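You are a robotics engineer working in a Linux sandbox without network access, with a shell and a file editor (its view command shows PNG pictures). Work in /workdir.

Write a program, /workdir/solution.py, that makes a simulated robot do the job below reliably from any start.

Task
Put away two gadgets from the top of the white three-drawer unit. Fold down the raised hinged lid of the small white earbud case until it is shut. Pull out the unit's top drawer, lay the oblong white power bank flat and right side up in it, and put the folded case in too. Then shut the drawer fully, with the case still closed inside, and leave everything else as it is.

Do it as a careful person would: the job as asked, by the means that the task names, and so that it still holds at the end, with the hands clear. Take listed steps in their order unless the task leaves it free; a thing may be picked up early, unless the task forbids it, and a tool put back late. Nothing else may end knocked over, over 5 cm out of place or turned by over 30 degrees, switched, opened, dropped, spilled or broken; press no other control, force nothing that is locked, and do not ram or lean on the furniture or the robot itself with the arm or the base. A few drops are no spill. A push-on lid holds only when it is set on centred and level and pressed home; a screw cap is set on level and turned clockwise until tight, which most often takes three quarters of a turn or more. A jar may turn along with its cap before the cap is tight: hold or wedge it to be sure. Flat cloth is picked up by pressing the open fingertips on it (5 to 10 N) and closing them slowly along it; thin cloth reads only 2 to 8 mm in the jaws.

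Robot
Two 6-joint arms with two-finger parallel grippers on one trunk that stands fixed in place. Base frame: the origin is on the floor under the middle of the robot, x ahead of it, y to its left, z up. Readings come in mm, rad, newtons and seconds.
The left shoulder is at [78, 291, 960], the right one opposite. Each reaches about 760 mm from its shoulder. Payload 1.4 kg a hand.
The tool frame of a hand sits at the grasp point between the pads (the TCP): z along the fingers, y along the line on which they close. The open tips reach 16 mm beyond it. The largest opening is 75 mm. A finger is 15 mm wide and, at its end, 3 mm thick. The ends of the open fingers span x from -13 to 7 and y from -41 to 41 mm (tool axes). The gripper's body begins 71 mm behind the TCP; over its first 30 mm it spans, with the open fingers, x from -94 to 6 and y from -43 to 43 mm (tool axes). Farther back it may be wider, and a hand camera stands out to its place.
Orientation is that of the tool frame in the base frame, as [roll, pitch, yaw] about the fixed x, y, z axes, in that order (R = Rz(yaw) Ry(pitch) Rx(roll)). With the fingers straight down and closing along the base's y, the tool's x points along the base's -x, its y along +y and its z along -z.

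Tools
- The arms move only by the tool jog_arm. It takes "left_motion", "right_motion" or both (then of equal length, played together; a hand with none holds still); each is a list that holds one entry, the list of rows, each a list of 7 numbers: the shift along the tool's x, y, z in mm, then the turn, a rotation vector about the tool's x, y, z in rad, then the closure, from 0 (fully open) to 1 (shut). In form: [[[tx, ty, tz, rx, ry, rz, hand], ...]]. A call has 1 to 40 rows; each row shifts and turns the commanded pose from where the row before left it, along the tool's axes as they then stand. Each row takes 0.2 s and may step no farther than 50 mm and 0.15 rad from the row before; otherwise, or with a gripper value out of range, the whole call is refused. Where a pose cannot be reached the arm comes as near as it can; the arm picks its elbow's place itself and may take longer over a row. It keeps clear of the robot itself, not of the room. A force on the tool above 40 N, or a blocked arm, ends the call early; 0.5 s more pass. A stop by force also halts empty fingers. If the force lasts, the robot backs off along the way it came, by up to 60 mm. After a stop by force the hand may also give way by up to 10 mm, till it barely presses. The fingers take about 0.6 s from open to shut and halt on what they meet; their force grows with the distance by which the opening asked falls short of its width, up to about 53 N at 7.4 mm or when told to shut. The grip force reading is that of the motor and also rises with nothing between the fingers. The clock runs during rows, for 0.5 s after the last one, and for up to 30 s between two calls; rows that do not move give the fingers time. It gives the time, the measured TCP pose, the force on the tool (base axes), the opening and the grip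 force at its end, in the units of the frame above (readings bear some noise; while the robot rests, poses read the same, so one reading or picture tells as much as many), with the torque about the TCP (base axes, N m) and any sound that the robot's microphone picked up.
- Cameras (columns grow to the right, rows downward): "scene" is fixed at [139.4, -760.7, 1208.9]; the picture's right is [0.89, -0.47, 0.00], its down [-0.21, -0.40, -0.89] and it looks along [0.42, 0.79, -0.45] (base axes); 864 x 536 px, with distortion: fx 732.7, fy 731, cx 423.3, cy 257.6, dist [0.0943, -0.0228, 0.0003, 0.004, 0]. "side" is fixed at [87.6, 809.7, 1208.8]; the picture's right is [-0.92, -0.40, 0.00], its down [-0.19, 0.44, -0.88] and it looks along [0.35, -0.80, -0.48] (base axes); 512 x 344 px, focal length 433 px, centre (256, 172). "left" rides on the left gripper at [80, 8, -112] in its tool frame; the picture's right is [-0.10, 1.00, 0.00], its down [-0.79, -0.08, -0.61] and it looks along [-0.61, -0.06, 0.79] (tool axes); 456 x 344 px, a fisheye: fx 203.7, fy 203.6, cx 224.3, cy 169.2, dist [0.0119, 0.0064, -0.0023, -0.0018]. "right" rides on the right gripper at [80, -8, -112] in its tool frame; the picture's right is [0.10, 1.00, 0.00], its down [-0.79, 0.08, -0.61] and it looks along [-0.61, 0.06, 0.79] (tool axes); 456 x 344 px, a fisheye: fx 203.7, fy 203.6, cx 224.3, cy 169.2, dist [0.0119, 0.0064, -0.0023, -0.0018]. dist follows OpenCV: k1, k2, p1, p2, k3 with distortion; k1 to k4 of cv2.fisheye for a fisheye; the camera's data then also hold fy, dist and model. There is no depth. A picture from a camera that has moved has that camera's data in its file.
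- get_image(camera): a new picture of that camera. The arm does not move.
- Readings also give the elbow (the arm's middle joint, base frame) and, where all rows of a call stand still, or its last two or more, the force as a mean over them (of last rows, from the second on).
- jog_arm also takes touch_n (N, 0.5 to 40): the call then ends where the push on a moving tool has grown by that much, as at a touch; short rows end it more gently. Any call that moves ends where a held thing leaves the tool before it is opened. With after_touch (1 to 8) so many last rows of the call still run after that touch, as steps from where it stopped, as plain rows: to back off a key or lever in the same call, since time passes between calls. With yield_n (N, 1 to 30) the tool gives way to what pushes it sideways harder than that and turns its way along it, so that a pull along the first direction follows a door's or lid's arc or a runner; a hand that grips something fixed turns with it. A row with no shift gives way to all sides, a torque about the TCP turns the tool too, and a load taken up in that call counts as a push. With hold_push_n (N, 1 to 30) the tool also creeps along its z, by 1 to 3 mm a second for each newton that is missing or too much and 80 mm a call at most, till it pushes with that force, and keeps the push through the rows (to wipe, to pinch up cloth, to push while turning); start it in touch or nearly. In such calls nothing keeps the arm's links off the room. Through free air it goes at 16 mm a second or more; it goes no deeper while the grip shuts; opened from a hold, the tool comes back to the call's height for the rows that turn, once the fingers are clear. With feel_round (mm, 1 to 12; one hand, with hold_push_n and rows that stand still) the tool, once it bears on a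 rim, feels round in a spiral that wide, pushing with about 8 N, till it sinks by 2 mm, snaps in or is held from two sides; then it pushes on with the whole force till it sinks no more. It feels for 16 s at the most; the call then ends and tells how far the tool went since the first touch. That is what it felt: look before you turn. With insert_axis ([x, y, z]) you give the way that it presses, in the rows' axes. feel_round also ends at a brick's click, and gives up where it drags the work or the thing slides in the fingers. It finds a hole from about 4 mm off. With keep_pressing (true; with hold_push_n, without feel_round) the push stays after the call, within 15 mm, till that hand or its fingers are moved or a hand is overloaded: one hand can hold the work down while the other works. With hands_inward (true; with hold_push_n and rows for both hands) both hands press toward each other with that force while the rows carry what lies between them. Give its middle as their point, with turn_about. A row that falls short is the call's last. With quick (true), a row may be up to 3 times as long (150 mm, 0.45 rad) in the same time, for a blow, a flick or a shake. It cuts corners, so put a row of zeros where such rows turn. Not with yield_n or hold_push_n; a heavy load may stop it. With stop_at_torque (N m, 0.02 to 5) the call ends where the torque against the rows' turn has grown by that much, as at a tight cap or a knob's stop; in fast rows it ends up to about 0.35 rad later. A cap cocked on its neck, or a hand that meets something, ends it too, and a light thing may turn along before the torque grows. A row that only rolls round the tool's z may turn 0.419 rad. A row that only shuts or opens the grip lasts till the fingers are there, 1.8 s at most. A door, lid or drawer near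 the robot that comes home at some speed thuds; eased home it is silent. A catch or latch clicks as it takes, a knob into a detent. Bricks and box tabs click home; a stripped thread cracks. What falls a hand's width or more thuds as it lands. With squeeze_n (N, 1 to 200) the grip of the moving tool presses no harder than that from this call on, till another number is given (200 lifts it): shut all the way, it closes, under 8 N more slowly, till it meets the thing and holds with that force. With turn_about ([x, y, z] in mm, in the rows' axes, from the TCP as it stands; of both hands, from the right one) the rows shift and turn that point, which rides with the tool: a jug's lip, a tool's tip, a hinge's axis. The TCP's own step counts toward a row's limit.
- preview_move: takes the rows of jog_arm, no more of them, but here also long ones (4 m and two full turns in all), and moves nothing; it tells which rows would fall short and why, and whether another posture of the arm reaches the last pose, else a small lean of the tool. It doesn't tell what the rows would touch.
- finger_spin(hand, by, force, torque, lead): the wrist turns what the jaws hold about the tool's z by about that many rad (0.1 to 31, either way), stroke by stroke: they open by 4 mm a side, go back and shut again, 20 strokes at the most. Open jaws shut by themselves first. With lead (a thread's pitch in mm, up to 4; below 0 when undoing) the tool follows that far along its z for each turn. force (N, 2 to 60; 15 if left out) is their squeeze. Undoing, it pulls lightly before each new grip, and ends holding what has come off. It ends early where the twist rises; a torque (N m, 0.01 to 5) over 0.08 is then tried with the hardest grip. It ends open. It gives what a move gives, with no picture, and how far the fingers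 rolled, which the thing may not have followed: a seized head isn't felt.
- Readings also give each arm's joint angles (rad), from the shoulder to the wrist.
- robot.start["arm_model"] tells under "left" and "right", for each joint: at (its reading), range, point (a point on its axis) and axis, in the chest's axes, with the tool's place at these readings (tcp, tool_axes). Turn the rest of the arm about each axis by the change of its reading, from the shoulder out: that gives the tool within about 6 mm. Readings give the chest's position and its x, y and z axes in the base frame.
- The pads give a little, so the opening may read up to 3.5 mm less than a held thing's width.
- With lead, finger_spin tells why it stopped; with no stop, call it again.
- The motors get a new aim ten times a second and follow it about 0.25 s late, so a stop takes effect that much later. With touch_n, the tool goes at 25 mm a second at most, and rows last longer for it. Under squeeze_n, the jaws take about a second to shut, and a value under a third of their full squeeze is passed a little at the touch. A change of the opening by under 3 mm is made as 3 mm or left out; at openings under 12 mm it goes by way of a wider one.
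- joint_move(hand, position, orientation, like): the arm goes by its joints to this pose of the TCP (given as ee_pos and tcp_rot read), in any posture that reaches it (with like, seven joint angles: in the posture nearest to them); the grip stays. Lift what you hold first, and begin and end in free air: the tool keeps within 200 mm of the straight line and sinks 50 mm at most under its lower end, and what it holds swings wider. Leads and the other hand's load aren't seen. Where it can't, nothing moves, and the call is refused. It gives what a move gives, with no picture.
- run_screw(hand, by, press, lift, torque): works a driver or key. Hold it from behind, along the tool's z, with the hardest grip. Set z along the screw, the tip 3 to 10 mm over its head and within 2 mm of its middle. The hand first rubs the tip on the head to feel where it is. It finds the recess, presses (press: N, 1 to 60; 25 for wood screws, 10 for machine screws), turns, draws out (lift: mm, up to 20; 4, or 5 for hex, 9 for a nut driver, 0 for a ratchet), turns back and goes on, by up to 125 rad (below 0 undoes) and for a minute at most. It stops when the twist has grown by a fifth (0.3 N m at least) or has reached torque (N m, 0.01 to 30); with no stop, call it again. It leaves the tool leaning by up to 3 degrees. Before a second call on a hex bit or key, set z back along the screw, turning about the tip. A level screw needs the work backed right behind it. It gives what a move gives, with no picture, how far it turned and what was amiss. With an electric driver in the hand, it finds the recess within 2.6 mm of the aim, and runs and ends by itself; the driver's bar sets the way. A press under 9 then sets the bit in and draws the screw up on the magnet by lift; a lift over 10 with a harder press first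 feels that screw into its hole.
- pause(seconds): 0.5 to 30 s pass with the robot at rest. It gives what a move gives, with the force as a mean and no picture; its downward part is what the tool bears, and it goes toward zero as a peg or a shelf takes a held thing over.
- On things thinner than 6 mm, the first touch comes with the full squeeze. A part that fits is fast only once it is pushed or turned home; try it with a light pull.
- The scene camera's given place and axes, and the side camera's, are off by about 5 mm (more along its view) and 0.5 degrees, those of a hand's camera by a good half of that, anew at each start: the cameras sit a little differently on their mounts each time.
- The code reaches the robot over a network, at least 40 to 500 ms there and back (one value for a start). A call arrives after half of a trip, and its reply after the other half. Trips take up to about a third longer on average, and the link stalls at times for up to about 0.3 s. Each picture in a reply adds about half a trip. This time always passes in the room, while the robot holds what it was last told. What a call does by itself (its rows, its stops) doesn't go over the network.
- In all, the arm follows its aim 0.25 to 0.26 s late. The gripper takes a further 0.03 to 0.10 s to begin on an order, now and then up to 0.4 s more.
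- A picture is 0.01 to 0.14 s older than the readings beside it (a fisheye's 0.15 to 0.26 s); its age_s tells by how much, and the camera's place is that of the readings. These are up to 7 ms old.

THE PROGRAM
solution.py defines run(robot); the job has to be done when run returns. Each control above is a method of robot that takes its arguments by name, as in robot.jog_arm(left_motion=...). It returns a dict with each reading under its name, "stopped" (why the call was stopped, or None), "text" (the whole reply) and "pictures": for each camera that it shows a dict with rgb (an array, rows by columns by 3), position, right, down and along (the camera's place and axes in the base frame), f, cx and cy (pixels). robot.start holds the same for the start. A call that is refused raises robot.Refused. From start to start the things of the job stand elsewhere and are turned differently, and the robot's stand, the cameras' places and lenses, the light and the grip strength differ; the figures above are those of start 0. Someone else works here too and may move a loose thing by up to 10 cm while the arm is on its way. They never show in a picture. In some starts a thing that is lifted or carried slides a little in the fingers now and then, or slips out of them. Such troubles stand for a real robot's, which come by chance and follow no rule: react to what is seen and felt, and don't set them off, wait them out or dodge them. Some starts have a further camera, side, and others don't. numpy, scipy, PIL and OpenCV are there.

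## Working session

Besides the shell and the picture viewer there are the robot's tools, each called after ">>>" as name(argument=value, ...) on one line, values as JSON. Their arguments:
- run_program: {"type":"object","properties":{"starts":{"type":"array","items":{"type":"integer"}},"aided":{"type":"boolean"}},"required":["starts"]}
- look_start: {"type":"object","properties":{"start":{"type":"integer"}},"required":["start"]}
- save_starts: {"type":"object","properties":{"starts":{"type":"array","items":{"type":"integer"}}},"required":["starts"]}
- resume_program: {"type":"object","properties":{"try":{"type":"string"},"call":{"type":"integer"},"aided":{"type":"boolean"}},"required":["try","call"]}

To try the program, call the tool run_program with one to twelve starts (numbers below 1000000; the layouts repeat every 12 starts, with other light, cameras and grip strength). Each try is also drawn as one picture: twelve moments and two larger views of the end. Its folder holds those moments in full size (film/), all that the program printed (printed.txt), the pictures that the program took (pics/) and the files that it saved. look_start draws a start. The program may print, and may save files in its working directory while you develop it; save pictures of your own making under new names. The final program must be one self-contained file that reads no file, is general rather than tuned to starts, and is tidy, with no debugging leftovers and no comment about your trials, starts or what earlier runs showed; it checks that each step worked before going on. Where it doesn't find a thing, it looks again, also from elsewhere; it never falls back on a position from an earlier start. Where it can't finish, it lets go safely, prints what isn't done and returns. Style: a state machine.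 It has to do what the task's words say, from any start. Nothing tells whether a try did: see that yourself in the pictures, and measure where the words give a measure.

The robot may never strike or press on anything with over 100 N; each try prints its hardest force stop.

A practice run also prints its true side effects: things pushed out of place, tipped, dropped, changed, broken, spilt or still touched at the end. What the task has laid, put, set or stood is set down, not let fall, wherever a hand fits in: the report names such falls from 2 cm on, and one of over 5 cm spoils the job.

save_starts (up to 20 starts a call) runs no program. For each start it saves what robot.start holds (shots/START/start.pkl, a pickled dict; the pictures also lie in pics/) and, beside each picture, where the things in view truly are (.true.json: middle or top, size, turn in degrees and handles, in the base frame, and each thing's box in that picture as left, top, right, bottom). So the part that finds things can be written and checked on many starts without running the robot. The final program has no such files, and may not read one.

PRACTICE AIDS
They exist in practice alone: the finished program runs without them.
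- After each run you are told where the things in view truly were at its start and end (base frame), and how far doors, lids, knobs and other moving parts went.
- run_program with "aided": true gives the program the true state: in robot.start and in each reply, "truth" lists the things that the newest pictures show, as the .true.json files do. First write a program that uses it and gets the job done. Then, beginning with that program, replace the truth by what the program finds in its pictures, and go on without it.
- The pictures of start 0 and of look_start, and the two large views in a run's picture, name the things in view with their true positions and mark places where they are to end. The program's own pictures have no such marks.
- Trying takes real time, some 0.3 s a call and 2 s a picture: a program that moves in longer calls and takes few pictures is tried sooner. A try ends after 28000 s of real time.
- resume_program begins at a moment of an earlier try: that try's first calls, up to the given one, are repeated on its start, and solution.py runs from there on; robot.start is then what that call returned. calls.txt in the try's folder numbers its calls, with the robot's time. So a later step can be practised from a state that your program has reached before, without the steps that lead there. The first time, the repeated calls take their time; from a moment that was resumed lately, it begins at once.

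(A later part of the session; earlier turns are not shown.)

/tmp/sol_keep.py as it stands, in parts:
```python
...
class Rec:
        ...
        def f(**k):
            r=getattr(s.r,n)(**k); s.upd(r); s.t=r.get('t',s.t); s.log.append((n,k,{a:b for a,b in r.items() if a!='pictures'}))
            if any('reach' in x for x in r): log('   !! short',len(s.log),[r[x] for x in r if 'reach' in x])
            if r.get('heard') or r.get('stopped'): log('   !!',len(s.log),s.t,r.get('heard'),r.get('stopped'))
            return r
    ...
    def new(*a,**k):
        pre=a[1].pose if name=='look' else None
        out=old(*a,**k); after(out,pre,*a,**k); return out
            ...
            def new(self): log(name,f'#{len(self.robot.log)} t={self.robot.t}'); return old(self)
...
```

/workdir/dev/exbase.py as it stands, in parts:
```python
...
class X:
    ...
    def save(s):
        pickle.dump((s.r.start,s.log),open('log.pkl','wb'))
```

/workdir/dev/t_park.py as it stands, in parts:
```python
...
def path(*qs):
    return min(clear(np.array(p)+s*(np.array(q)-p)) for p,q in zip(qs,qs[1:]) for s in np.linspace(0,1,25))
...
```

>>> run_program(starts=[62,63,64,65,66,67,68,69,70,71,72,73], aided=false)

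```text
start 62: the program ran to its end; ended at 342 s after 160 calls; force stops 0; side effects: none; picture: runs/045_start62/film.png
truly, at the start (base frame, mm): earbud case lid middle [619.0, -40.0, 741.0], turned to 100.0 degrees (shut 0.0, open 100.0); white unit top drawer middle [625.0, 31.0, 531.0], slid to 12.0 (shut 0.0, open 240.0); white power bank middle [600.0, 80.0, 707.0], turned -90.0 degrees; white unit top drawer top [688.0, 35.0, 464.0], turned -87.0 degrees; earbud case middle [590.0, -40.0, 709.0], turned -90.0 degrees; microphone cable middle [362.0, -268.0, 1264.0]; microphone arm lower link middle [671.0, -211.0, 990.0], turned to -0.0 degrees (shut -10.0, open 25.0); microphone arm swivel middle [665.0, -209.0, 788.0], turned to 0.0 degrees (shut -50.0, open 35.0)
truly, at the end (base frame, mm): earbud case lid middle [656.0, 54.0, 485.0], turned to -0.0 degrees (shut 0.0, open 100.0); white unit top drawer middle [637.0, 32.0, 531.0], slid to -0.0 (shut 0.0, open 240.0); white power bank middle [655.0, -65.0, 471.0], turned -72.0 degrees; white unit top drawer top [700.0, 36.0, 464.0], turned -87.0 degrees; microphone cable middle [362.0, -268.0, 1264.0]; microphone arm lower link middle [671.0, -211.0, 990.0], turned to -0.0 degrees (shut -10.0, open 25.0); microphone arm swivel middle [665.0, -209.0, 788.0], turned to 0.0 degrees (shut -50.0, open 35.0); headphone plug middle [734.0, -426.0, 765.0], turned -88.0 degrees
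truly, parts that move: earbud case lid turns from 0 (shut) to 100 (open) degrees: 100 at the start, -0 to 100 on the way, -0 at the end; white unit top drawer slides from 0 (shut) to 240 (open) mm: 12 at the start, -0 to 213.9 on the way, -0 at the end; microphone arm lower link turns from -10 (shut) to 25 (open) degrees: -0 at the start, -0 to -0 on the way, -0 at the end; microphone arm swivel turns from -50 (shut) to 35 (open) degrees: 0 at the start, 0 to 0 on the way, 0 at the end; audio interface dim key slides from 0 (shut) to 2 (open) mm: -0 at the start, -0 to -0 on the way, -0 at the end; audio interface low cut key slides from 0 (shut) to 2 (open) mm: -0 at the start, -0 to -0 on the way, -0 at the end; audio interface mute key slides from 0 (shut) to 2 (open) mm: -0 at the start, -0 to -0 on the way, -0 at the end; audio interface phantom key slides from 0 (shut) to 2 (open) mm: -0 at the start, -0 to -0 on the way, -0 at the end

start 63: the program ran to its end; ended at 358 s after 161 calls; force stops 0; side effects: none; picture: runs/045_start63/film.png
truly, at the start (base frame, mm): earbud case lid middle [619.0, -40.0, 741.0], turned to 100.0 degrees (shut 0.0, open 100.0); white unit top drawer middle [625.0, 31.0, 531.0], slid to 12.0 (shut 0.0, open 240.0); white power bank middle [600.0, 80.0, 707.0], turned -90.0 degrees; white unit top drawer top [688.0, 35.0, 464.0], turned -87.0 degrees; earbud case middle [590.0, -40.0, 709.0], turned -90.0 degrees; microphone arm lower link middle [671.0, -211.0, 990.0], turned to -0.0 degrees (shut -10.0, open 25.0); microphone arm swivel middle [665.0, -209.0, 788.0], turned to 0.0 degrees (shut -50.0, open 35.0)
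truly, at the end (base frame, mm): earbud case lid middle [663.0, 54.0, 485.0], turned to -0.0 degrees (shut 0.0, open 100.0); white unit top drawer middle [637.0, 32.0, 531.0], slid to -0.0 (shut 0.0, open 240.0); white unit top drawer top [700.0, 36.0, 464.0], turned -87.0 degrees; earbud case middle [663.0, 54.0, 473.0], turned -10.0 degrees; microphone arm lower link middle [671.0, -211.0, 990.0], turned to -0.0 degrees (shut -10.0, open 25.0); microphone arm swivel middle [665.0, -209.0, 788.0], turned to 0.0 degrees (shut -50.0, open 35.0); headphone plug middle [734.0, -426.0, 765.0], turned -88.0 degrees
truly, parts that move: earbud case lid turns from 0 (shut) to 100 (open) degrees: 100 at the start, -0 to 100 on the way, -0 at the end; white unit top drawer slides from 0 (shut) to 240 (open) mm: 12 at the start, -0 to 205.6 on the way, -0 at the end; microphone arm lower link turns from -10 (shut) to 25 (open) degrees: -0 at the start, -0 to -0 on the way, -0 at the end; microphone arm swivel turns from -50 (shut) to 35 (open) degrees: 0 at the start, 0 to 0 on the way, 0 at the end; audio interface dim key slides from 0 (shut) to 2 (open) mm: -0 at the start, -0 to -0 on the way, -0 at the end; audio interface low cut key slides from 0 (shut) to 2 (open) mm: -0 at the start, -0 to -0 on the way, -0 at the end; audio interface mute key slides from 0 (shut) to 2 (open) mm: -0 at the start, -0 to -0 on the way, -0 at the end; audio interface phantom key slides from 0 (shut) to 2 (open) mm: -0 at the start, -0 to -0 on the way, -0 at the end

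start 64: the program ran to its end; ended at 385 s after 187 calls; force stops 0; side effects: none; picture: runs/045_start64/film.png
truly, at the start (base frame, mm): earbud case lid middle [619.0, -40.0, 741.0], turned to 100.0 degrees (shut 0.0, open 100.0); white unit top drawer middle [625.0, 31.0, 531.0], slid to 12.0 (shut 0.0, open 240.0); white power bank middle [600.0, 80.0, 707.0], turned -90.0 degrees; white unit top drawer top [688.0, 35.0, 464.0], turned -87.0 degrees; earbud case middle [590.0, -40.0, 709.0], turned -90.0 degrees; microphone cable middle [362.0, -268.0, 1264.0]; microphone arm lower link middle [671.0, -211.0, 990.0], turned to -0.0 degrees (shut -10.0, open 25.0); microphone arm swivel middle [665.0, -209.0, 788.0], turned to 0.0 degrees (shut -50.0, open 35.0)
truly, at the end (base frame, mm): earbud case lid middle [665.0, 52.0, 485.0], turned to -0.0 degrees (shut 0.0, open 100.0); white unit top drawer middle [637.0, 32.0, 531.0], slid to -0.0 (shut 0.0, open 240.0); white power bank middle [663.0, -67.0, 471.0], turned -73.0 degrees; white unit top drawer top [700.0, 36.0, 464.0], turned -87.0 degrees; earbud case middle [665.0, 52.0, 473.0], turned -11.0 degrees; microphone cable middle [362.0, -268.0, 1264.0]; microphone arm swivel middle [665.0, -209.0, 788.0], turned to 0.0 degrees (shut -50.0, open 35.0); microphone arm lower link middle [671.0, -211.0, 990.0], turned to -0.0 degrees (shut -10.0, open 25.0); headphone plug middle [734.0, -426.0, 765.0], turned -88.0 degrees
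truly, parts that move: earbud case lid turns from 0 (shut) to 100 (open) degrees: 100 at the start, -0 to 100 on the way, -0 at the end; white unit top drawer slides from 0 (shut) to 240 (open) mm: 12 at the start, -0 to 203.4 on the way, -0 at the end; microphone arm lower link turns from -10 (shut) to 25 (open) degrees: -0 at the start, -0 to -0 on the way, -0 at the end; microphone arm swivel turns from -50 (shut) to 35 (open) degrees: 0 at the start, 0 to 0 on the way, 0 at the end; audio interface dim key slides from 0 (shut) to 2 (open) mm: -0 at the start, -0 to -0 on the way, -0 at the end; audio interface low cut key slides from 0 (shut) to 2 (open) mm: -0 at the start, -0 to -0 on the way, -0 at the end; audio interface mute key slides from 0 (shut) to 2 (open) mm: -0 at the start, -0 to -0 on the way, -0 at the end; audio interface phantom key slides from 0 (shut) to 2 (open) mm: -0 at the start, -0 to -0 on the way, -0 at the end
PICK: the power bank is not where it was

start 65: the program ran to its end; ended at 500 s after 239 calls; force stops 0; side effects: none; picture: runs/045_start65/film.png
truly, at the start (base frame, mm): earbud case lid middle [569.0, -40.0, 741.0], turned to 100.0 degrees (shut 0.0, open 100.0); white unit top drawer middle [575.0, 31.0, 531.0], slid to 12.0 (shut 0.0, open 240.0); white power bank middle [550.0, 80.0, 707.0], turned -90.0 degrees; white unit top drawer top [638.0, 35.0, 464.0], turned -87.0 degrees; earbud case middle [540.0, -40.0, 709.0], turned -90.0 degrees; microphone arm lower link middle [621.0, -211.0, 990.0], turned to -0.0 degrees (shut -10.0, open 25.0); microphone arm swivel middle [615.0, -209.0, 788.0], turned to 0.0 degrees (shut -50.0, open 35.0); microphone cable middle [312.0, -268.0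, 1264.0]; white gaming headset middle [685.0, -99.0, 783.0], turned -90.0 degrees; headset cable middle [718.0, 83.0, 705.0]
truly, at the end (base frame, mm): earbud case lid middle [608.0, 55.0, 485.0], turned to -0.0 degrees (shut 0.0, open 100.0); white unit top drawer middle [587.0, 32.0, 531.0], slid to -0.0 (shut 0.0, open 240.0); white power bank middle [612.0, -81.0, 471.0], turned -87.0 degrees; white unit top drawer top [650.0, 36.0, 464.0], turned -87.0 degrees; earbud case middle [608.0, 55.0, 473.0], turned -11.0 degrees; microphone arm swivel middle [615.0, -209.0, 788.0], turned to 0.0 degrees (shut -50.0, open 35.0); microphone arm lower link middle [621.0, -211.0, 990.0], turned to -0.0 degrees (shut -10.0, open 25.0); microphone cable middle [312.0, -268.0, 1264.0]; headphone plug middle [684.0, -426.0, 765.0], turned -88.0 degrees; audio interface mute key middle [723.0, -340.0, 788.0], slid to -0.0 (shut 0.0, open 2.0); audio interface dim key middle [722.0, -307.0, 788.0], slid to -0.0 (shut 0.0, open 2.0); audio interface monitor knob middle [734.0, -406.0, 797.0], turned to 180.0 degrees (shut 0.0, open 270.0); microphone cable to the interface middle [722.0, -243.0, 758.0]; audio interface mono key middle [756.0, -339.0, 796.0], slid to -0.0 (shut 0.0, open 2.0)
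truly, parts that move: earbud case lid turns from 0 (shut) to 100 (open) degrees: 100 at the start, -0 to 100 on the way, -0 at the end; white unit top drawer slides from 0 (shut) to 240 (open) mm: 12 at the start, -0 to 227.4 on the way, -0 at the end; microphone arm lower link turns from -10 (shut) to 25 (open) degrees: -0 at the start, -0 to -0 on the way, -0 at the end; microphone arm swivel turns from -50 (shut) to 35 (open) degrees: 0 at the start, 0 to 0 on the way, 0 at the end; audio interface dim key slides from 0 (shut) to 2 (open) mm: -0 at the start, -0 to -0 on the way, -0 at the end; audio interface low cut key slides from 0 (shut) to 2 (open) mm: -0 at the start, -0 to -0 on the way, -0 at the end; audio interface mute key slides from 0 (shut) to 2 (open) mm: -0 at the start, -0 to -0 on the way, -0 at the end; audio interface phantom key slides from 0 (shut) to 2 (open) mm: -0 at the start, -0 to -0 on the way, -0 at the end
LAY: the left arm was stopped: stopped in row 7 (left hand): the held thing left the tool; the commanded pose is now the measured one
PICK: the power bank is not where it was

start 66: the program ran to its end; ended at 322 s after 160 calls; force stops 0; side effects: none; picture: runs/045_start66/film.png
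truly, at the start (base frame, mm): earbud case lid middle [619.0, -40.0, 741.0], turned to 100.0 degrees (shut 0.0, open 100.0); white unit top drawer middle [625.0, 31.0, 531.0], slid to 12.0 (shut 0.0, open 240.0); white power bank middle [600.0, 80.0, 707.0], turned -90.0 degrees; white unit top drawer top [688.0, 35.0, 464.0], turned -87.0 degrees; earbud case middle [590.0, -40.0, 709.0], turned -90.0 degrees; microphone cable middle [362.0, -268.0, 1264.0]; microphone arm lower link middle [671.0, -211.0, 990.0], turned to -0.0 degrees (shut -10.0, open 25.0); microphone arm swivel middle [665.0, -209.0, 788.0], turned to 0.0 degrees (shut -50.0, open 35.0)
truly, at the end (base frame, mm): earbud case lid middle [669.0, 55.0, 485.0], turned to -0.0 degrees (shut 0.0, open 100.0); white unit top drawer middle [637.0, 32.0, 531.0], slid to -0.0 (shut 0.0, open 240.0); white power bank middle [656.0, -64.0, 471.0], turned -73.0 degrees; white unit top drawer top [700.0, 36.0, 464.0], turned -87.0 degrees; earbud case middle [669.0, 55.0, 473.0], turned -11.0 degrees; microphone cable middle [362.0, -268.0, 1264.0]; microphone arm lower link middle [671.0, -211.0, 990.0], turned to -0.0 degrees (shut -10.0, open 25.0); microphone arm swivel middle [665.0, -209.0, 788.0], turned to 0.0 degrees (shut -50.0, open 35.0); headphone plug middle [734.0, -426.0, 765.0], turned -88.0 degrees
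truly, parts that move: earbud case lid turns from 0 (shut) to 100 (open) degrees: 100 at the start, -0 to 100 on the way, -0 at the end; white unit top drawer slides from 0 (shut) to 240 (open) mm: 12 at the start, -0 to 216 on the way, -0 at the end; microphone arm lower link turns from -10 (shut) to 25 (open) degrees: -0 at the start, -0 to -0 on the way, -0 at the end; microphone arm swivel turns from -50 (shut) to 35 (open) degrees: 0 at the start, 0 to 0 on the way, 0 at the end; audio interface monitor knob turns from 0 (shut) to 270 (open) degrees: 180 at the start, 180 to 180 on the way, 180 at the end; audio interface gain knob turns from 0 (shut) to 270 (open) degrees: 0 at the start, 0 to 0 on the way, 0 at the end; white unit middle drawer slides from 0 (shut) to 240 (open) mm: 0 at the start, 0 to 0 on the way, 0 at the end; white unit bottom drawer slides from 0 (shut) to 240 (open) mm: 0 at the start, 0 to 0 on the way, 0 at the end

start 67: the program ran to its end; ended at 329 s after 164 calls; force stops 0; side effects: none; picture: runs/045_start67/film.png
truly, at the start (base frame, mm): earbud case lid middle [619.0, -40.0, 741.0], turned to 100.0 degrees (shut 0.0, open 100.0); white unit top drawer middle [625.0, 31.0, 531.0], slid to 12.0 (shut 0.0, open 240.0); white power bank middle [600.0, 80.0, 707.0], turned -90.0 degrees; white unit top drawer top [688.0, 35.0, 464.0], turned -87.0 degrees; earbud case middle [590.0, -40.0, 709.0], turned -90.0 degrees; microphone cable middle [362.0, -268.0, 1264.0]; microphone arm lower link middle [671.0, -211.0, 990.0], turned to -0.0 degrees (shut -10.0, open 25.0); microphone arm swivel middle [665.0, -209.0, 788.0], turned to 0.0 degrees (shut -50.0, open 35.0)
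truly, at the end (base frame, mm): earbud case lid middle [664.0, 54.0, 485.0], turned to -0.0 degrees (shut 0.0, open 100.0); white unit top drawer middle [637.0, 32.0, 531.0], slid to -0.0 (shut 0.0, open 240.0); white unit top drawer top [700.0, 36.0, 464.0], turned -87.0 degrees; earbud case middle [664.0, 54.0, 473.0], turned -11.0 degrees; microphone cable middle [362.0, -268.0, 1264.0]; microphone arm swivel middle [665.0, -209.0, 788.0], turned to 0.0 degrees (shut -50.0, open 35.0); microphone arm lower link middle [671.0, -211.0, 990.0], turned to -0.0 degrees (shut -10.0, open 25.0); headphone plug middle [734.0, -426.0, 765.0], turned -88.0 degrees
truly, parts that move: earbud case lid turns from 0 (shut) to 100 (open) degrees: 100 at the start, -0 to 100 on the way, -0 at the end; white unit top drawer slides from 0 (shut) to 240 (open) mm: 12 at the start, -0 to 204.7 on the way, -0 at the end; microphone arm lower link turns from -10 (shut) to 25 (open) degrees: -0 at the start, -0 to -0 on the way, -0 at the end; microphone arm swivel turns from -50 (shut) to 35 (open) degrees: 0 at the start, 0 to 0 on the way, 0 at the end; audio interface dim key slides from 0 (shut) to 2 (open) mm: -0 at the start, -0 to -0 on the way, -0 at the end; audio interface low cut key slides from 0 (shut) to 2 (open) mm: -0 at the start, -0 to -0 on the way, -0 at the end; audio interface mute key slides from 0 (shut) to 2 (open) mm: -0 at the start, -0 to -0 on the way, -0 at the end; audio interface phantom key slides from 0 (shut) to 2 (open) mm: -0 at the start, -0 to -0 on the way, -0 at the end

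start 68: the program ran to its end; ended at 337 s after 159 calls; force stops 0; side effects: none; picture: runs/045_start68/film.png
truly, at the start (base frame, mm): earbud case lid middle [619.0, -40.0, 741.0], turned to 100.0 degrees (shut 0.0, open 100.0); white unit top drawer middle [625.0, 31.0, 531.0], slid to 12.0 (shut 0.0, open 240.0); white power bank middle [600.0, 80.0, 707.0], turned -90.0 degrees; white unit top drawer top [688.0, 35.0, 464.0], turned -87.0 degrees; earbud case middle [590.0, -40.0, 709.0], turned -90.0 degrees; microphone arm lower link middle [671.0, -211.0, 990.0], turned to 0.0 degrees (shut -10.0, open 25.0); microphone arm swivel middle [665.0, -209.0, 788.0], turned to -0.0 degrees (shut -50.0, open 35.0); microphone cable middle [362.0, -268.0, 1264.0]; white gaming headset middle [735.0, -99.0, 783.0], turned -90.0 degrees; microphone cable to the interface middle [772.0, -243.0, 758.0]
truly, at the end (base frame, mm): earbud case lid middle [664.0, 51.0, 485.0], turned to -0.0 degrees (shut 0.0, open 100.0); white unit top drawer middle [637.0, 32.0, 531.0], slid to -0.0 (shut 0.0, open 240.0); white power bank middle [662.0, -60.0, 471.0], turned -73.0 degrees; white unit top drawer top [700.0, 36.0, 464.0], turned -87.0 degrees; microphone cable middle [362.0, -268.0, 1264.0]; microphone arm swivel middle [665.0, -209.0, 788.0], turned to -0.0 degrees (shut -50.0, open 35.0); microphone arm lower link middle [671.0, -211.0, 990.0], turned to 0.0 degrees (shut -10.0, open 25.0); headphone plug middle [734.0, -426.0, 765.0], turned -88.0 degrees
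truly, parts that move: earbud case lid turns from 0 (shut) to 100 (open) degrees: 100 at the start, -0 to 100 on the way, -0 at the end; white unit top drawer slides from 0 (shut) to 240 (open) mm: 12 at the start, -0 to 204.6 on the way, -0 at the end; microphone arm lower link turns from -10 (shut) to 25 (open) degrees: 0 at the start, 0 to 0 on the way, 0 at the end; microphone arm swivel turns from -50 (shut) to 35 (open) degrees: -0 at the start, -0 to -0 on the way, -0 at the end; audio interface dim key slides from 0 (shut) to 2 (open) mm: -0 at the start, -0 to -0 on the way, -0 at the end; audio interface low cut key slides from 0 (shut) to 2 (open) mm: -0 at the start, -0 to -0 on the way, -0 at the end; audio interface mute key slides from 0 (shut) to 2 (open) mm: -0 at the start, -0 to -0 on the way, -0 at the end; audio interface phantom key slides from 0 (shut) to 2 (open) mm: -0 at the start, -0 to -0 on the way, -0 at the end

start 69: the program ran to its end; ended at 365 s after 159 calls; force stops 0; side effects: none; picture: runs/045_start69/film.png
truly, at the start (base frame, mm): earbud case lid middle [619.0, -40.0, 741.0], turned to 100.0 degrees (shut 0.0, open 100.0); white unit top drawer middle [625.0, 31.0, 531.0], slid to 12.0 (shut 0.0, open 240.0); white power bank middle [600.0, 80.0, 707.0], turned -90.0 degrees; white unit top drawer top [688.0, 35.0, 464.0], turned -87.0 degrees; earbud case middle [590.0, -40.0, 709.0], turned -90.0 degrees; microphone arm lower link middle [671.0, -211.0, 990.0], turned to -0.0 degrees (shut -10.0, open 25.0); microphone arm swivel middle [665.0, -209.0, 788.0], turned to 0.0 degrees (shut -50.0, open 35.0)
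truly, at the end (base frame, mm): earbud case lid middle [662.0, 59.0, 485.0], turned to -0.0 degrees (shut 0.0, open 100.0); white unit top drawer middle [637.0, 32.0, 531.0], slid to -0.0 (shut 0.0, open 240.0); white power bank middle [652.0, -58.0, 471.0], turned -72.0 degrees; white unit top drawer top [700.0, 36.0, 464.0], turned -87.0 degrees; earbud case middle [662.0, 59.0, 473.0], turned -11.0 degrees; microphone arm swivel middle [665.0, -209.0, 788.0], turned to 0.0 degrees (shut -50.0, open 35.0); microphone arm lower link middle [671.0, -211.0, 990.0], turned to -0.0 degrees (shut -10.0, open 25.0); headphone plug middle [734.0, -426.0, 765.0], turned -88.0 degrees
truly, parts that move: earbud case lid turns from 0 (shut) to 100 (open) degrees: 100 at the start, -0 to 100 on the way, -0 at the end; white unit top drawer slides from 0 (shut) to 240 (open) mm: 12 at the start, -0 to 215.1 on the way, -0 at the end; microphone arm lower link turns from -10 (shut) to 25 (open) degrees: -0 at the start, -0 to -0 on the way, -0 at the end; microphone arm swivel turns from -50 (shut) to 35 (open) degrees: 0 at the start, 0 to 0 on the way, 0 at the end; audio interface dim key slides from 0 (shut) to 2 (open) mm: -0 at the start, -0 to -0 on the way, -0 at the end; audio interface monitor knob turns from 0 (shut) to 270 (open) degrees: 180 at the start, 180 to 180 on the way, 180 at the end; audio interface gain knob turns from 0 (shut) to 270 (open) degrees: 0 at the start, 0 to 0 on the way, 0 at the end; white unit middle drawer slides from 0 (shut) to 240 (open) mm: 0 at the start, 0 to 0 on the way, 0 at the end

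start 70: the program ran to its end; ended at 366 s after 154 calls; force stops 0; side effects: none; picture: runs/045_start70/film.png
truly, at the start (base frame, mm): earbud case lid middle [619.0, -40.0, 741.0], turned to 100.0 degrees (shut 0.0, open 100.0); white unit top drawer middle [625.0, 31.0, 531.0], slid to 12.0 (shut 0.0, open 240.0); white power bank middle [600.0, 80.0, 707.0], turned -90.0 degrees; white unit top drawer top [688.0, 35.0, 464.0], turned -87.0 degrees; earbud case middle [590.0, -40.0, 709.0], turned -90.0 degrees; microphone arm lower link middle [671.0, -211.0, 990.0], turned to -0.0 degrees (shut -10.0, open 25.0); microphone arm swivel middle [665.0, -209.0, 788.0], turned to 0.0 degrees (shut -50.0, open 35.0); white gaming headset middle [735.0, -99.0, 783.0], turned -90.0 degrees
truly, at the end (base frame, mm): earbud case lid middle [666.0, 56.0, 485.0], turned to -0.0 degrees (shut 0.0, open 100.0); white unit top drawer middle [637.0, 32.0, 531.0], slid to -0.0 (shut 0.0, open 240.0); white power bank middle [665.0, -60.0, 471.0], turned -73.0 degrees; earbud case middle [666.0, 56.0, 473.0], turned -11.0 degrees; microphone arm lower link middle [671.0, -211.0, 990.0], turned to -0.0 degrees (shut -10.0, open 25.0); microphone arm swivel middle [665.0, -209.0, 788.0], turned to 0.0 degrees (shut -50.0, open 35.0); headphone plug middle [734.0, -426.0, 765.0], turned -88.0 degrees
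truly, parts that move: earbud case lid turns from 0 (shut) to 100 (open) degrees: 100 at the start, -0 to 100 on the way, -0 at the end; white unit top drawer slides from 0 (shut) to 240 (open) mm: 12 at the start, -0 to 211.7 on the way, -0 at the end; microphone arm lower link turns from -10 (shut) to 25 (open) degrees: -0 at the start, -0 to -0 on the way, -0 at the end; microphone arm swivel turns from -50 (shut) to 35 (open) degrees: 0 at the start, 0 to 0 on the way, 0 at the end; audio interface dim key slides from 0 (shut) to 2 (open) mm: -0 at the start, -0 to -0 on the way, -0 at the end; audio interface low cut key slides from 0 (shut) to 2 (open) mm: -0 at the start, -0 to -0 on the way, -0 at the end; audio interface mute key slides from 0 (shut) to 2 (open) mm: -0 at the start, -0 to -0 on the way, -0 at the end; audio interface phantom key slides from 0 (shut) to 2 (open) mm: -0 at the start, -0 to -0 on the way, -0 at the end

start 71: the program ran to its end; ended at 322 s after 158 calls; force stops 0; side effects: none; picture: runs/045_start71/film.png
truly, at the start (base frame, mm): earbud case lid middle [619.0, -40.0, 741.0], turned to 100.0 degrees (shut 0.0, open 100.0); white unit top drawer middle [625.0, 31.0, 531.0], slid to 12.0 (shut 0.0, open 240.0); white power bank middle [600.0, 80.0, 707.0], turned -90.0 degrees; white unit top drawer top [688.0, 35.0, 464.0], turned -86.0 degrees; earbud case middle [590.0, -40.0, 709.0], turned -90.0 degrees; microphone arm lower link middle [671.0, -210.0, 990.0], turned to 0.0 degrees (shut -10.0, open 25.0); microphone arm swivel middle [665.0, -209.0, 788.0], turned to 0.0 degrees (shut -50.0, open 35.0); microphone cable to the interface middle [772.0, -243.0, 758.0]; white gaming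 headset middle [735.0, -98.0, 783.0], turned -90.0 degrees; headphone plug middle [734.0, -426.0, 765.0], turned -88.0 degrees
truly, at the end (base frame, mm): earbud case lid middle [663.0, 54.0, 485.0], turned to -0.0 degrees (shut 0.0, open 100.0); white unit top drawer middle [637.0, 32.0, 531.0], slid to -0.0 (shut 0.0, open 240.0); white power bank middle [665.0, -63.0, 471.0], turned -72.0 degrees; white unit top drawer top [700.0, 36.0, 464.0], turned -86.0 degrees; earbud case middle [663.0, 54.0, 473.0], turned -11.0 degrees; microphone arm swivel middle [665.0, -209.0, 788.0], turned to 0.0 degrees (shut -50.0, open 35.0); microphone arm lower link middle [671.0, -210.0, 990.0], turned to 0.0 degrees (shut -10.0, open 25.0); headphone plug middle [734.0, -426.0, 765.0], turned -88.0 degrees
truly, parts that move: earbud case lid turns from 0 (shut) to 100 (open) degrees: 100 at the start, -0 to 100 on the way, -0 at the end; white unit top drawer slides from 0 (shut) to 240 (open) mm: 12 at the start, -0 to 206.4 on the way, -0 at the end; microphone arm lower link turns from -10 (shut) to 25 (open) degrees: 0 at the start, 0 to 0 on the way, 0 at the end; microphone arm swivel turns from -50 (shut) to 35 (open) degrees: 0 at the start, 0 to 0 on the way, 0 at the end; audio interface monitor knob turns from 0 (shut) to 270 (open) degrees: 180 at the start, 180 to 180 on the way, 180 at the end; audio interface gain knob turns from 0 (shut) to 270 (open) degrees: 0 at the start, 0 to 0 on the way, 0 at the end; white unit middle drawer slides from 0 (shut) to 240 (open) mm: 0 at the start, 0 to 0 on the way, 0 at the end; white unit bottom drawer slides from 0 (shut) to 240 (open) mm: 0 at the start, 0 to 0 on the way, 0 at the end

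start 72: the program ran to its end; ended at 336 s after 158 calls; force stops 0; side effects: none; picture: runs/045_start72/film.png
truly, at the start (base frame, mm): earbud case lid middle [619.0, -40.0, 741.0], turned to 100.0 degrees (shut 0.0, open 100.0); white unit top drawer middle [625.0, 31.0, 531.0], slid to 12.0 (shut 0.0, open 240.0); white power bank middle [600.0, 80.0, 707.0], turned -90.0 degrees; white unit top drawer top [688.0, 35.0, 464.0], turned -87.0 degrees; earbud case middle [590.0, -40.0, 709.0], turned -90.0 degrees; microphone arm lower link middle [671.0, -211.0, 990.0], turned to -0.0 degrees (shut -10.0, open 25.0); microphone arm swivel middle [665.0, -209.0, 788.0], turned to 0.0 degrees (shut -50.0, open 35.0); microphone cable middle [362.0, -268.0, 1264.0]; white gaming headset middle [735.0, -99.0, 783.0], turned -90.0 degrees
truly, at the end (base frame, mm): earbud case lid middle [652.0, 68.0, 485.0], turned to -0.0 degrees (shut 0.0, open 100.0); white unit top drawer middle [637.0, 32.0, 531.0], slid to 0.7 (shut 0.0, open 240.0); white power bank middle [655.0, -64.0, 471.0], turned -72.0 degrees; white unit top drawer top [699.0, 36.0, 464.0], turned -87.0 degrees; earbud case middle [652.0, 68.0, 473.0], turned -11.0 degrees; microphone arm swivel middle [665.0, -209.0, 788.0], turned to 0.0 degrees (shut -50.0, open 35.0); microphone cable middle [362.0, -268.0, 1264.0]; microphone arm lower link middle [671.0, -211.0, 990.0], turned to -0.0 degrees (shut -10.0, open 25.0); headphone plug middle [734.0, -426.0, 765.0], turned -88.0 degrees
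truly, parts that move: earbud case lid turns from 0 (shut) to 100 (open) degrees: 100 at the start, -0 to 100 on the way, -0 at the end; white unit top drawer slides from 0 (shut) to 240 (open) mm: 12 at the start, -0 to 212.8 on the way, 0.7 at the end; microphone arm lower link turns from -10 (shut) to 25 (open) degrees: -0 at the start, -0 to -0 on the way, -0 at the end; microphone arm swivel turns from -50 (shut) to 35 (open) degrees: 0 at the start, 0 to 0 on the way, 0 at the end; audio interface dim key slides from 0 (shut) to 2 (open) mm: -0 at the start, -0 to -0 on the way, -0 at the end; audio interface low cut key slides from 0 (shut) to 2 (open) mm: -0 at the start, -0 to -0 on the way, -0 at the end; audio interface mute key slides from 0 (shut) to 2 (open) mm: -0 at the start, -0 to -0 on the way, -0 at the end; audio interface mono key slides from 0 (shut) to 2 (open) mm: -0 at the start, -0 to -0 on the way, -0 at the end

start 73: the program ran to its end; ended at 312 s after 153 calls; force stops 0; side effects: none; picture: runs/045_start73/film.png
truly, at the start (base frame, mm): earbud case lid middle [619.0, 10.0, 741.0], turned to 100.0 degrees (shut 0.0, open 100.0); white unit top drawer middle [625.0, 81.0, 531.0], slid to 12.0 (shut 0.0, open 240.0); white power bank middle [600.0, 130.0, 707.0], turned -90.0 degrees; earbud case middle [590.0, 10.0, 709.0], turned -90.0 degrees; microphone arm lower link middle [671.0, -161.0, 990.0], turned to 0.0 degrees (shut -10.0, open 25.0); microphone arm swivel middle [665.0, -159.0, 788.0], turned to 0.0 degrees (shut -50.0, open 35.0); microphone cable middle [362.0, -218.0, 1264.0]; white gaming headset middle [735.0, -49.0, 783.0], turned -90.0 degrees; microphone cable to the interface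 middle [772.0, -193.0, 758.0]; audio interface dim key middle [772.0, -257.0, 788.0], slid to -0.0 (shut 0.0, open 2.0)
truly, at the end (base frame, mm): earbud case lid middle [655.0, 86.0, 485.0], turned to -0.0 degrees (shut 0.0, open 100.0); white unit top drawer middle [637.0, 82.0, 531.0], slid to -0.0 (shut 0.0, open 240.0); white power bank middle [671.0, -16.0, 471.0], turned -72.0 degrees; white unit top drawer top [700.0, 86.0, 464.0], turned -87.0 degrees; earbud case middle [655.0, 86.0, 473.0], turned -162.0 degrees; microphone cable middle [362.0, -218.0, 1264.0]; microphone arm lower link middle [671.0, -161.0, 990.0], turned to 0.0 degrees (shut -10.0, open 25.0); microphone arm swivel middle [665.0, -159.0, 788.0], turned to 0.0 degrees (shut -50.0, open 35.0); headphone plug middle [734.0, -376.0, 765.0], turned -88.0 degrees
truly, parts that move: earbud case lid turns from 0 (shut) to 100 (open) degrees: 100 at the start, -0 to 100 on the way, -0 at the end; white unit top drawer slides from 0 (shut) to 240 (open) mm: 12 at the start, -0 to 216.9 on the way, -0 at the end; microphone arm lower link turns from -10 (shut) to 25 (open) degrees: 0 at the start, 0 to 0 on the way, 0 at the end; microphone arm swivel turns from -50 (shut) to 35 (open) degrees: 0 at the start, 0 to 0 on the way, 0 at the end; audio interface dim key slides from 0 (shut) to 2 (open) mm: -0 at the start, -0 to -0 on the way, -0 at the end; audio interface low cut key slides from 0 (shut) to 2 (open) mm: -0 at the start, -0 to -0 on the way, -0 at the end; audio interface phantom key slides from 0 (shut) to 2 (open) mm: -0 at the start, -0 to -0 on the way, -0 at the end; audio interface monitor knob turns from 0 (shut) to 270 (open) degrees: 180 at the start, 180 to 180 on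 the way, 180 at the end
```

```bash
cd /workdir; ls runs/045_start63/ runs/045_start63/pics | head -80; tail -50 runs/045_start63/calls.txt | cut -c1-160
```

```text
runs/045_start63/:
calls.txt
film
film.png
pics
printed.txt
solution.py

runs/045_start63/pics:
000_left.json
000_left.png
000_right.json
000_right.png
000_scene.json
000_scene.png
000_side.json
000_side.png
007_right.json
007_right.png
008_scene.json
008_scene.png
009_side.json
009_side.png
013_right.json
013_right.png
018_right.json
018_right.png
033_right.json
033_right.png
034_scene.json
034_scene.png
035_side.json
035_side.png
043_left.json
043_left.png
049_left.json
049_left.png
054_left.json
054_left.png
071_left.json
071_left.png
076_left.json
076_left.png
077_scene.json
077_scene.png
078_side.json
078_side.png
082_left.json
082_left.png
086_left.json
086_left.png
092_left.json
092_left.png
096_left.json
096_left.png
099_left.json
099_left.png
112_left.json
112_left.png
113_scene.json
113_scene.png
114_side.json
114_side.png
122_right.json
122_right.png
127_right.json
127_right.png
135_right.json
135_right.png
139_right.json
139_right.png
142_right.json
142_right.png
155_right.json
155_right.png
156_scene.json
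156_scene.png
157_side.json
157_side.png
165_left.json
112 250.1 s get_image
113 255.2 s jog_arm
114 256.5 s pause
115 256.8 s get_image
116 259.2 s jog_arm
117 260.9 s jog_arm
118 262.4 s jog_arm
119 263.6 s jog_arm
120 265.1 s jog_arm
121 267.1 s jog_arm
122 271.3 s jog_arm
123 272.5 s jog_arm
124 276.6 s jog_arm
125 277.9 s pause
126 278.2 s get_image
127 278.8 s get_image
128 279.2 s get_image
129 287.1 s jog_arm
130 290.7 s jog_arm
131 294.3 s jog_arm
132 298.3 s jog_arm
133 300.9 s jog_arm
134 302.2 s pause
135 302.5 s get_image
136 305.8 s jog_arm
137 308.0 s jog_arm
138 309.3 s pause
139 309.6 s get_image
140 312.2 s jog_arm
141 314.4 s jog_arm
142 320.5 s jog_arm
143 322.1 s jog_arm
144 323.7 s jog_arm
145 325.3 s jog_arm
146 326.9 s jog_arm
147 328.5 s jog_arm
148 330.1 s jog_arm
149 331.7 s jog_arm
150 332.9 s jog_arm
151 335.2 s jog_arm
152 337.8 s jog_arm
153 339.8 s jog_arm
154 341.1 s pause
155 341.4 s get_image
156 344.9 s jog_arm
157 349.0 s jog_arm
158 350.2 s pause
159 350.5 s get_image
160 354.5 s jog_arm
161 358.1 s jog_arm
```

```bash
cd /workdir && cat > dev/lastlook.py <<'EOF'
import sys, glob, os, re
from PIL import Image, ImageDraw
run=sys.argv[1]
tiles=[]
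for d in sorted(glob.glob(f'runs/{run}_start*'), key=lambda s:int(s.split('start')[1])):
    files=sorted(glob.glob(d+'/pics/*.png'))
    k=max(i for i,f in enumerate(files) if f.endswith('_scene.png'))
    j=max(i for i in range(k) if files[i].endswith(('_left.png','_right.png')))
    im=Image.open(files[j]).convert('RGB').crop((100,70,360,300)).resize((390,345),Image.LANCZOS)
    ImageDraw.Draw(im).text((4,4),d.split('_')[1]+' '+os.path.basename(files[j]),fill=(255,0,0))
    tiles.append(im)
W=4; H=(len(tiles)+W-1)//W
out=Image.new('RGB',(W*390,H*345))
for i,t in enumerate(tiles): out.paste(t,((i%W)*390,(i//W)*345))
out.save('/tmp/last.png')
EOF
python3 dev/lastlook.py 045
```

```text
(no output)
```

View /tmp/last.png

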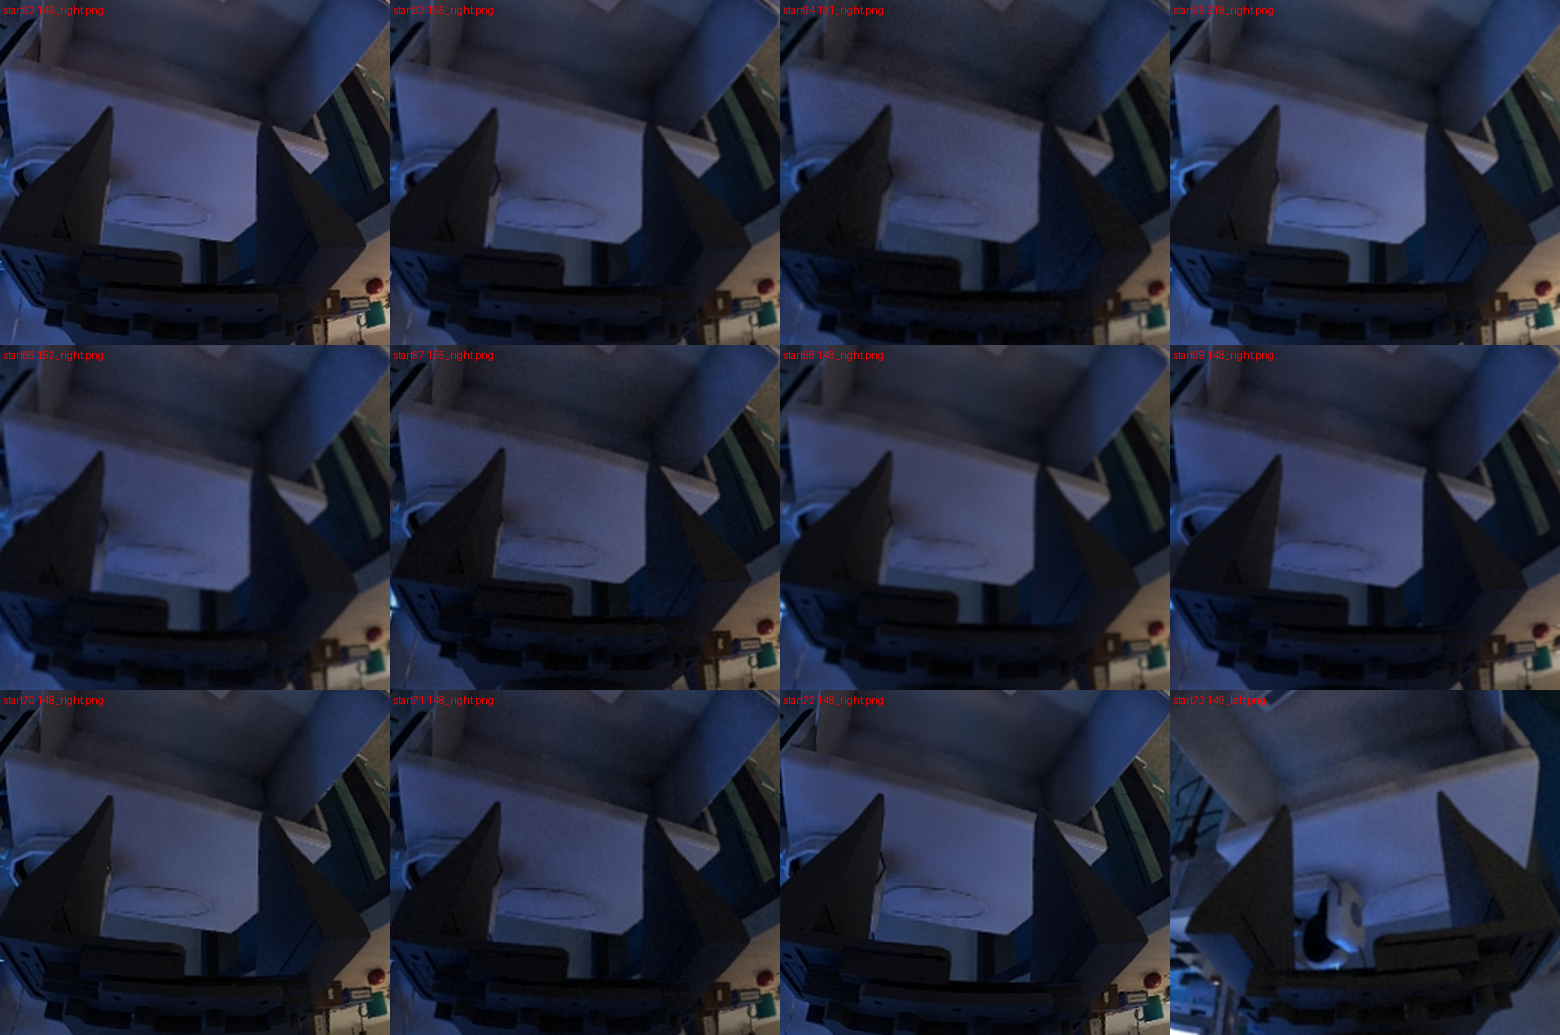

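View /workdir/runs/045_start65/film.png

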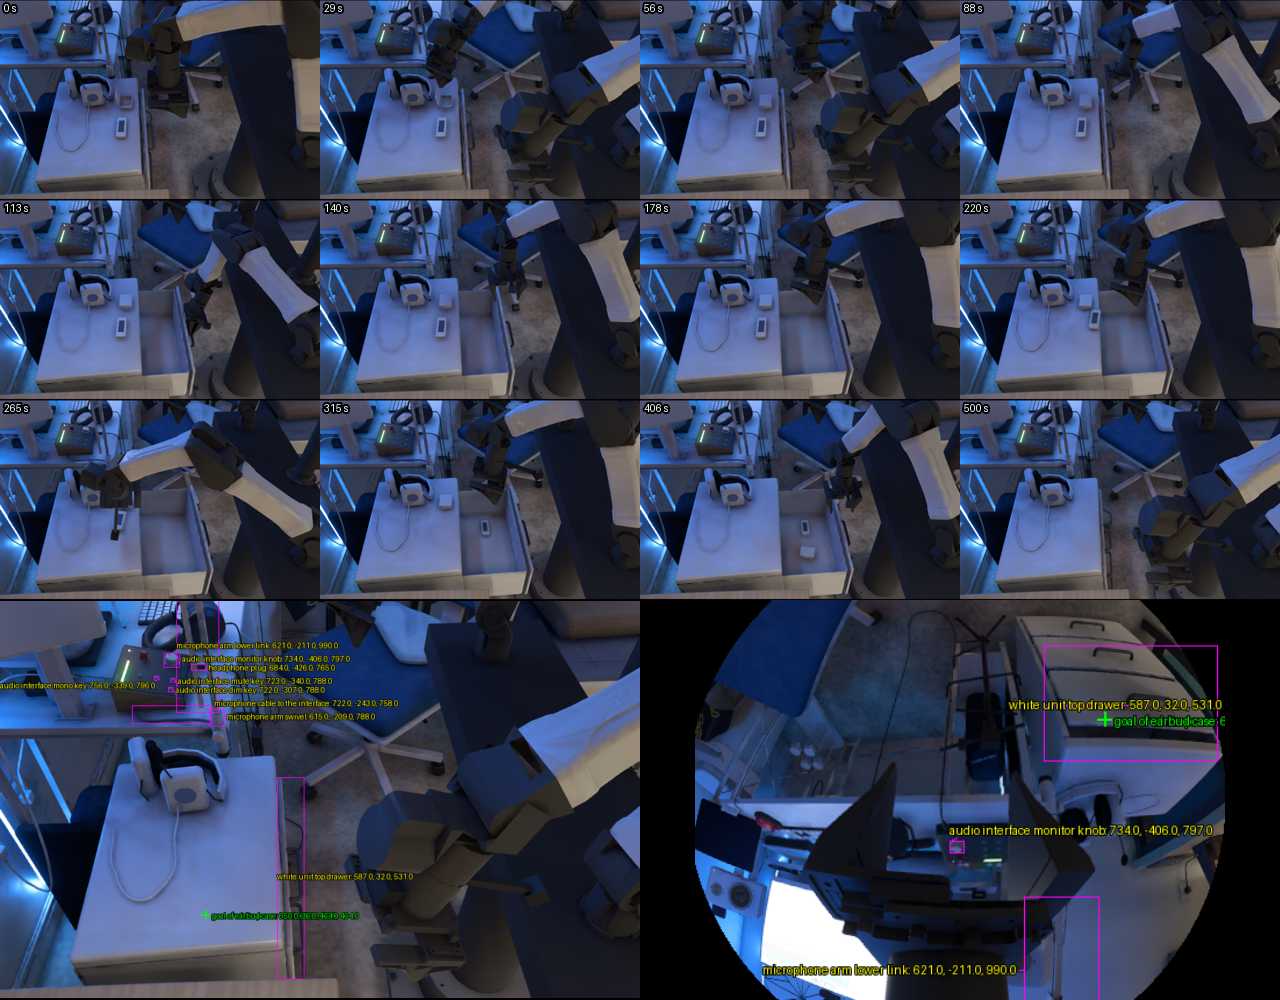

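```bash
cd /workdir && sed -i 's/crop((100,70,360,300)).resize((390,345),Image.LANCZOS)/crop((140,0,320,120)).resize((390,260),Image.LANCZOS).point(lambda v:min(255,int(255*(v\/150)**0.8)))/; s/H\*345/H*260/; s/\*345))/*260))/' dev/lastlook.py && python3 dev/lastlook.py 045
```

```text
(no output)
```

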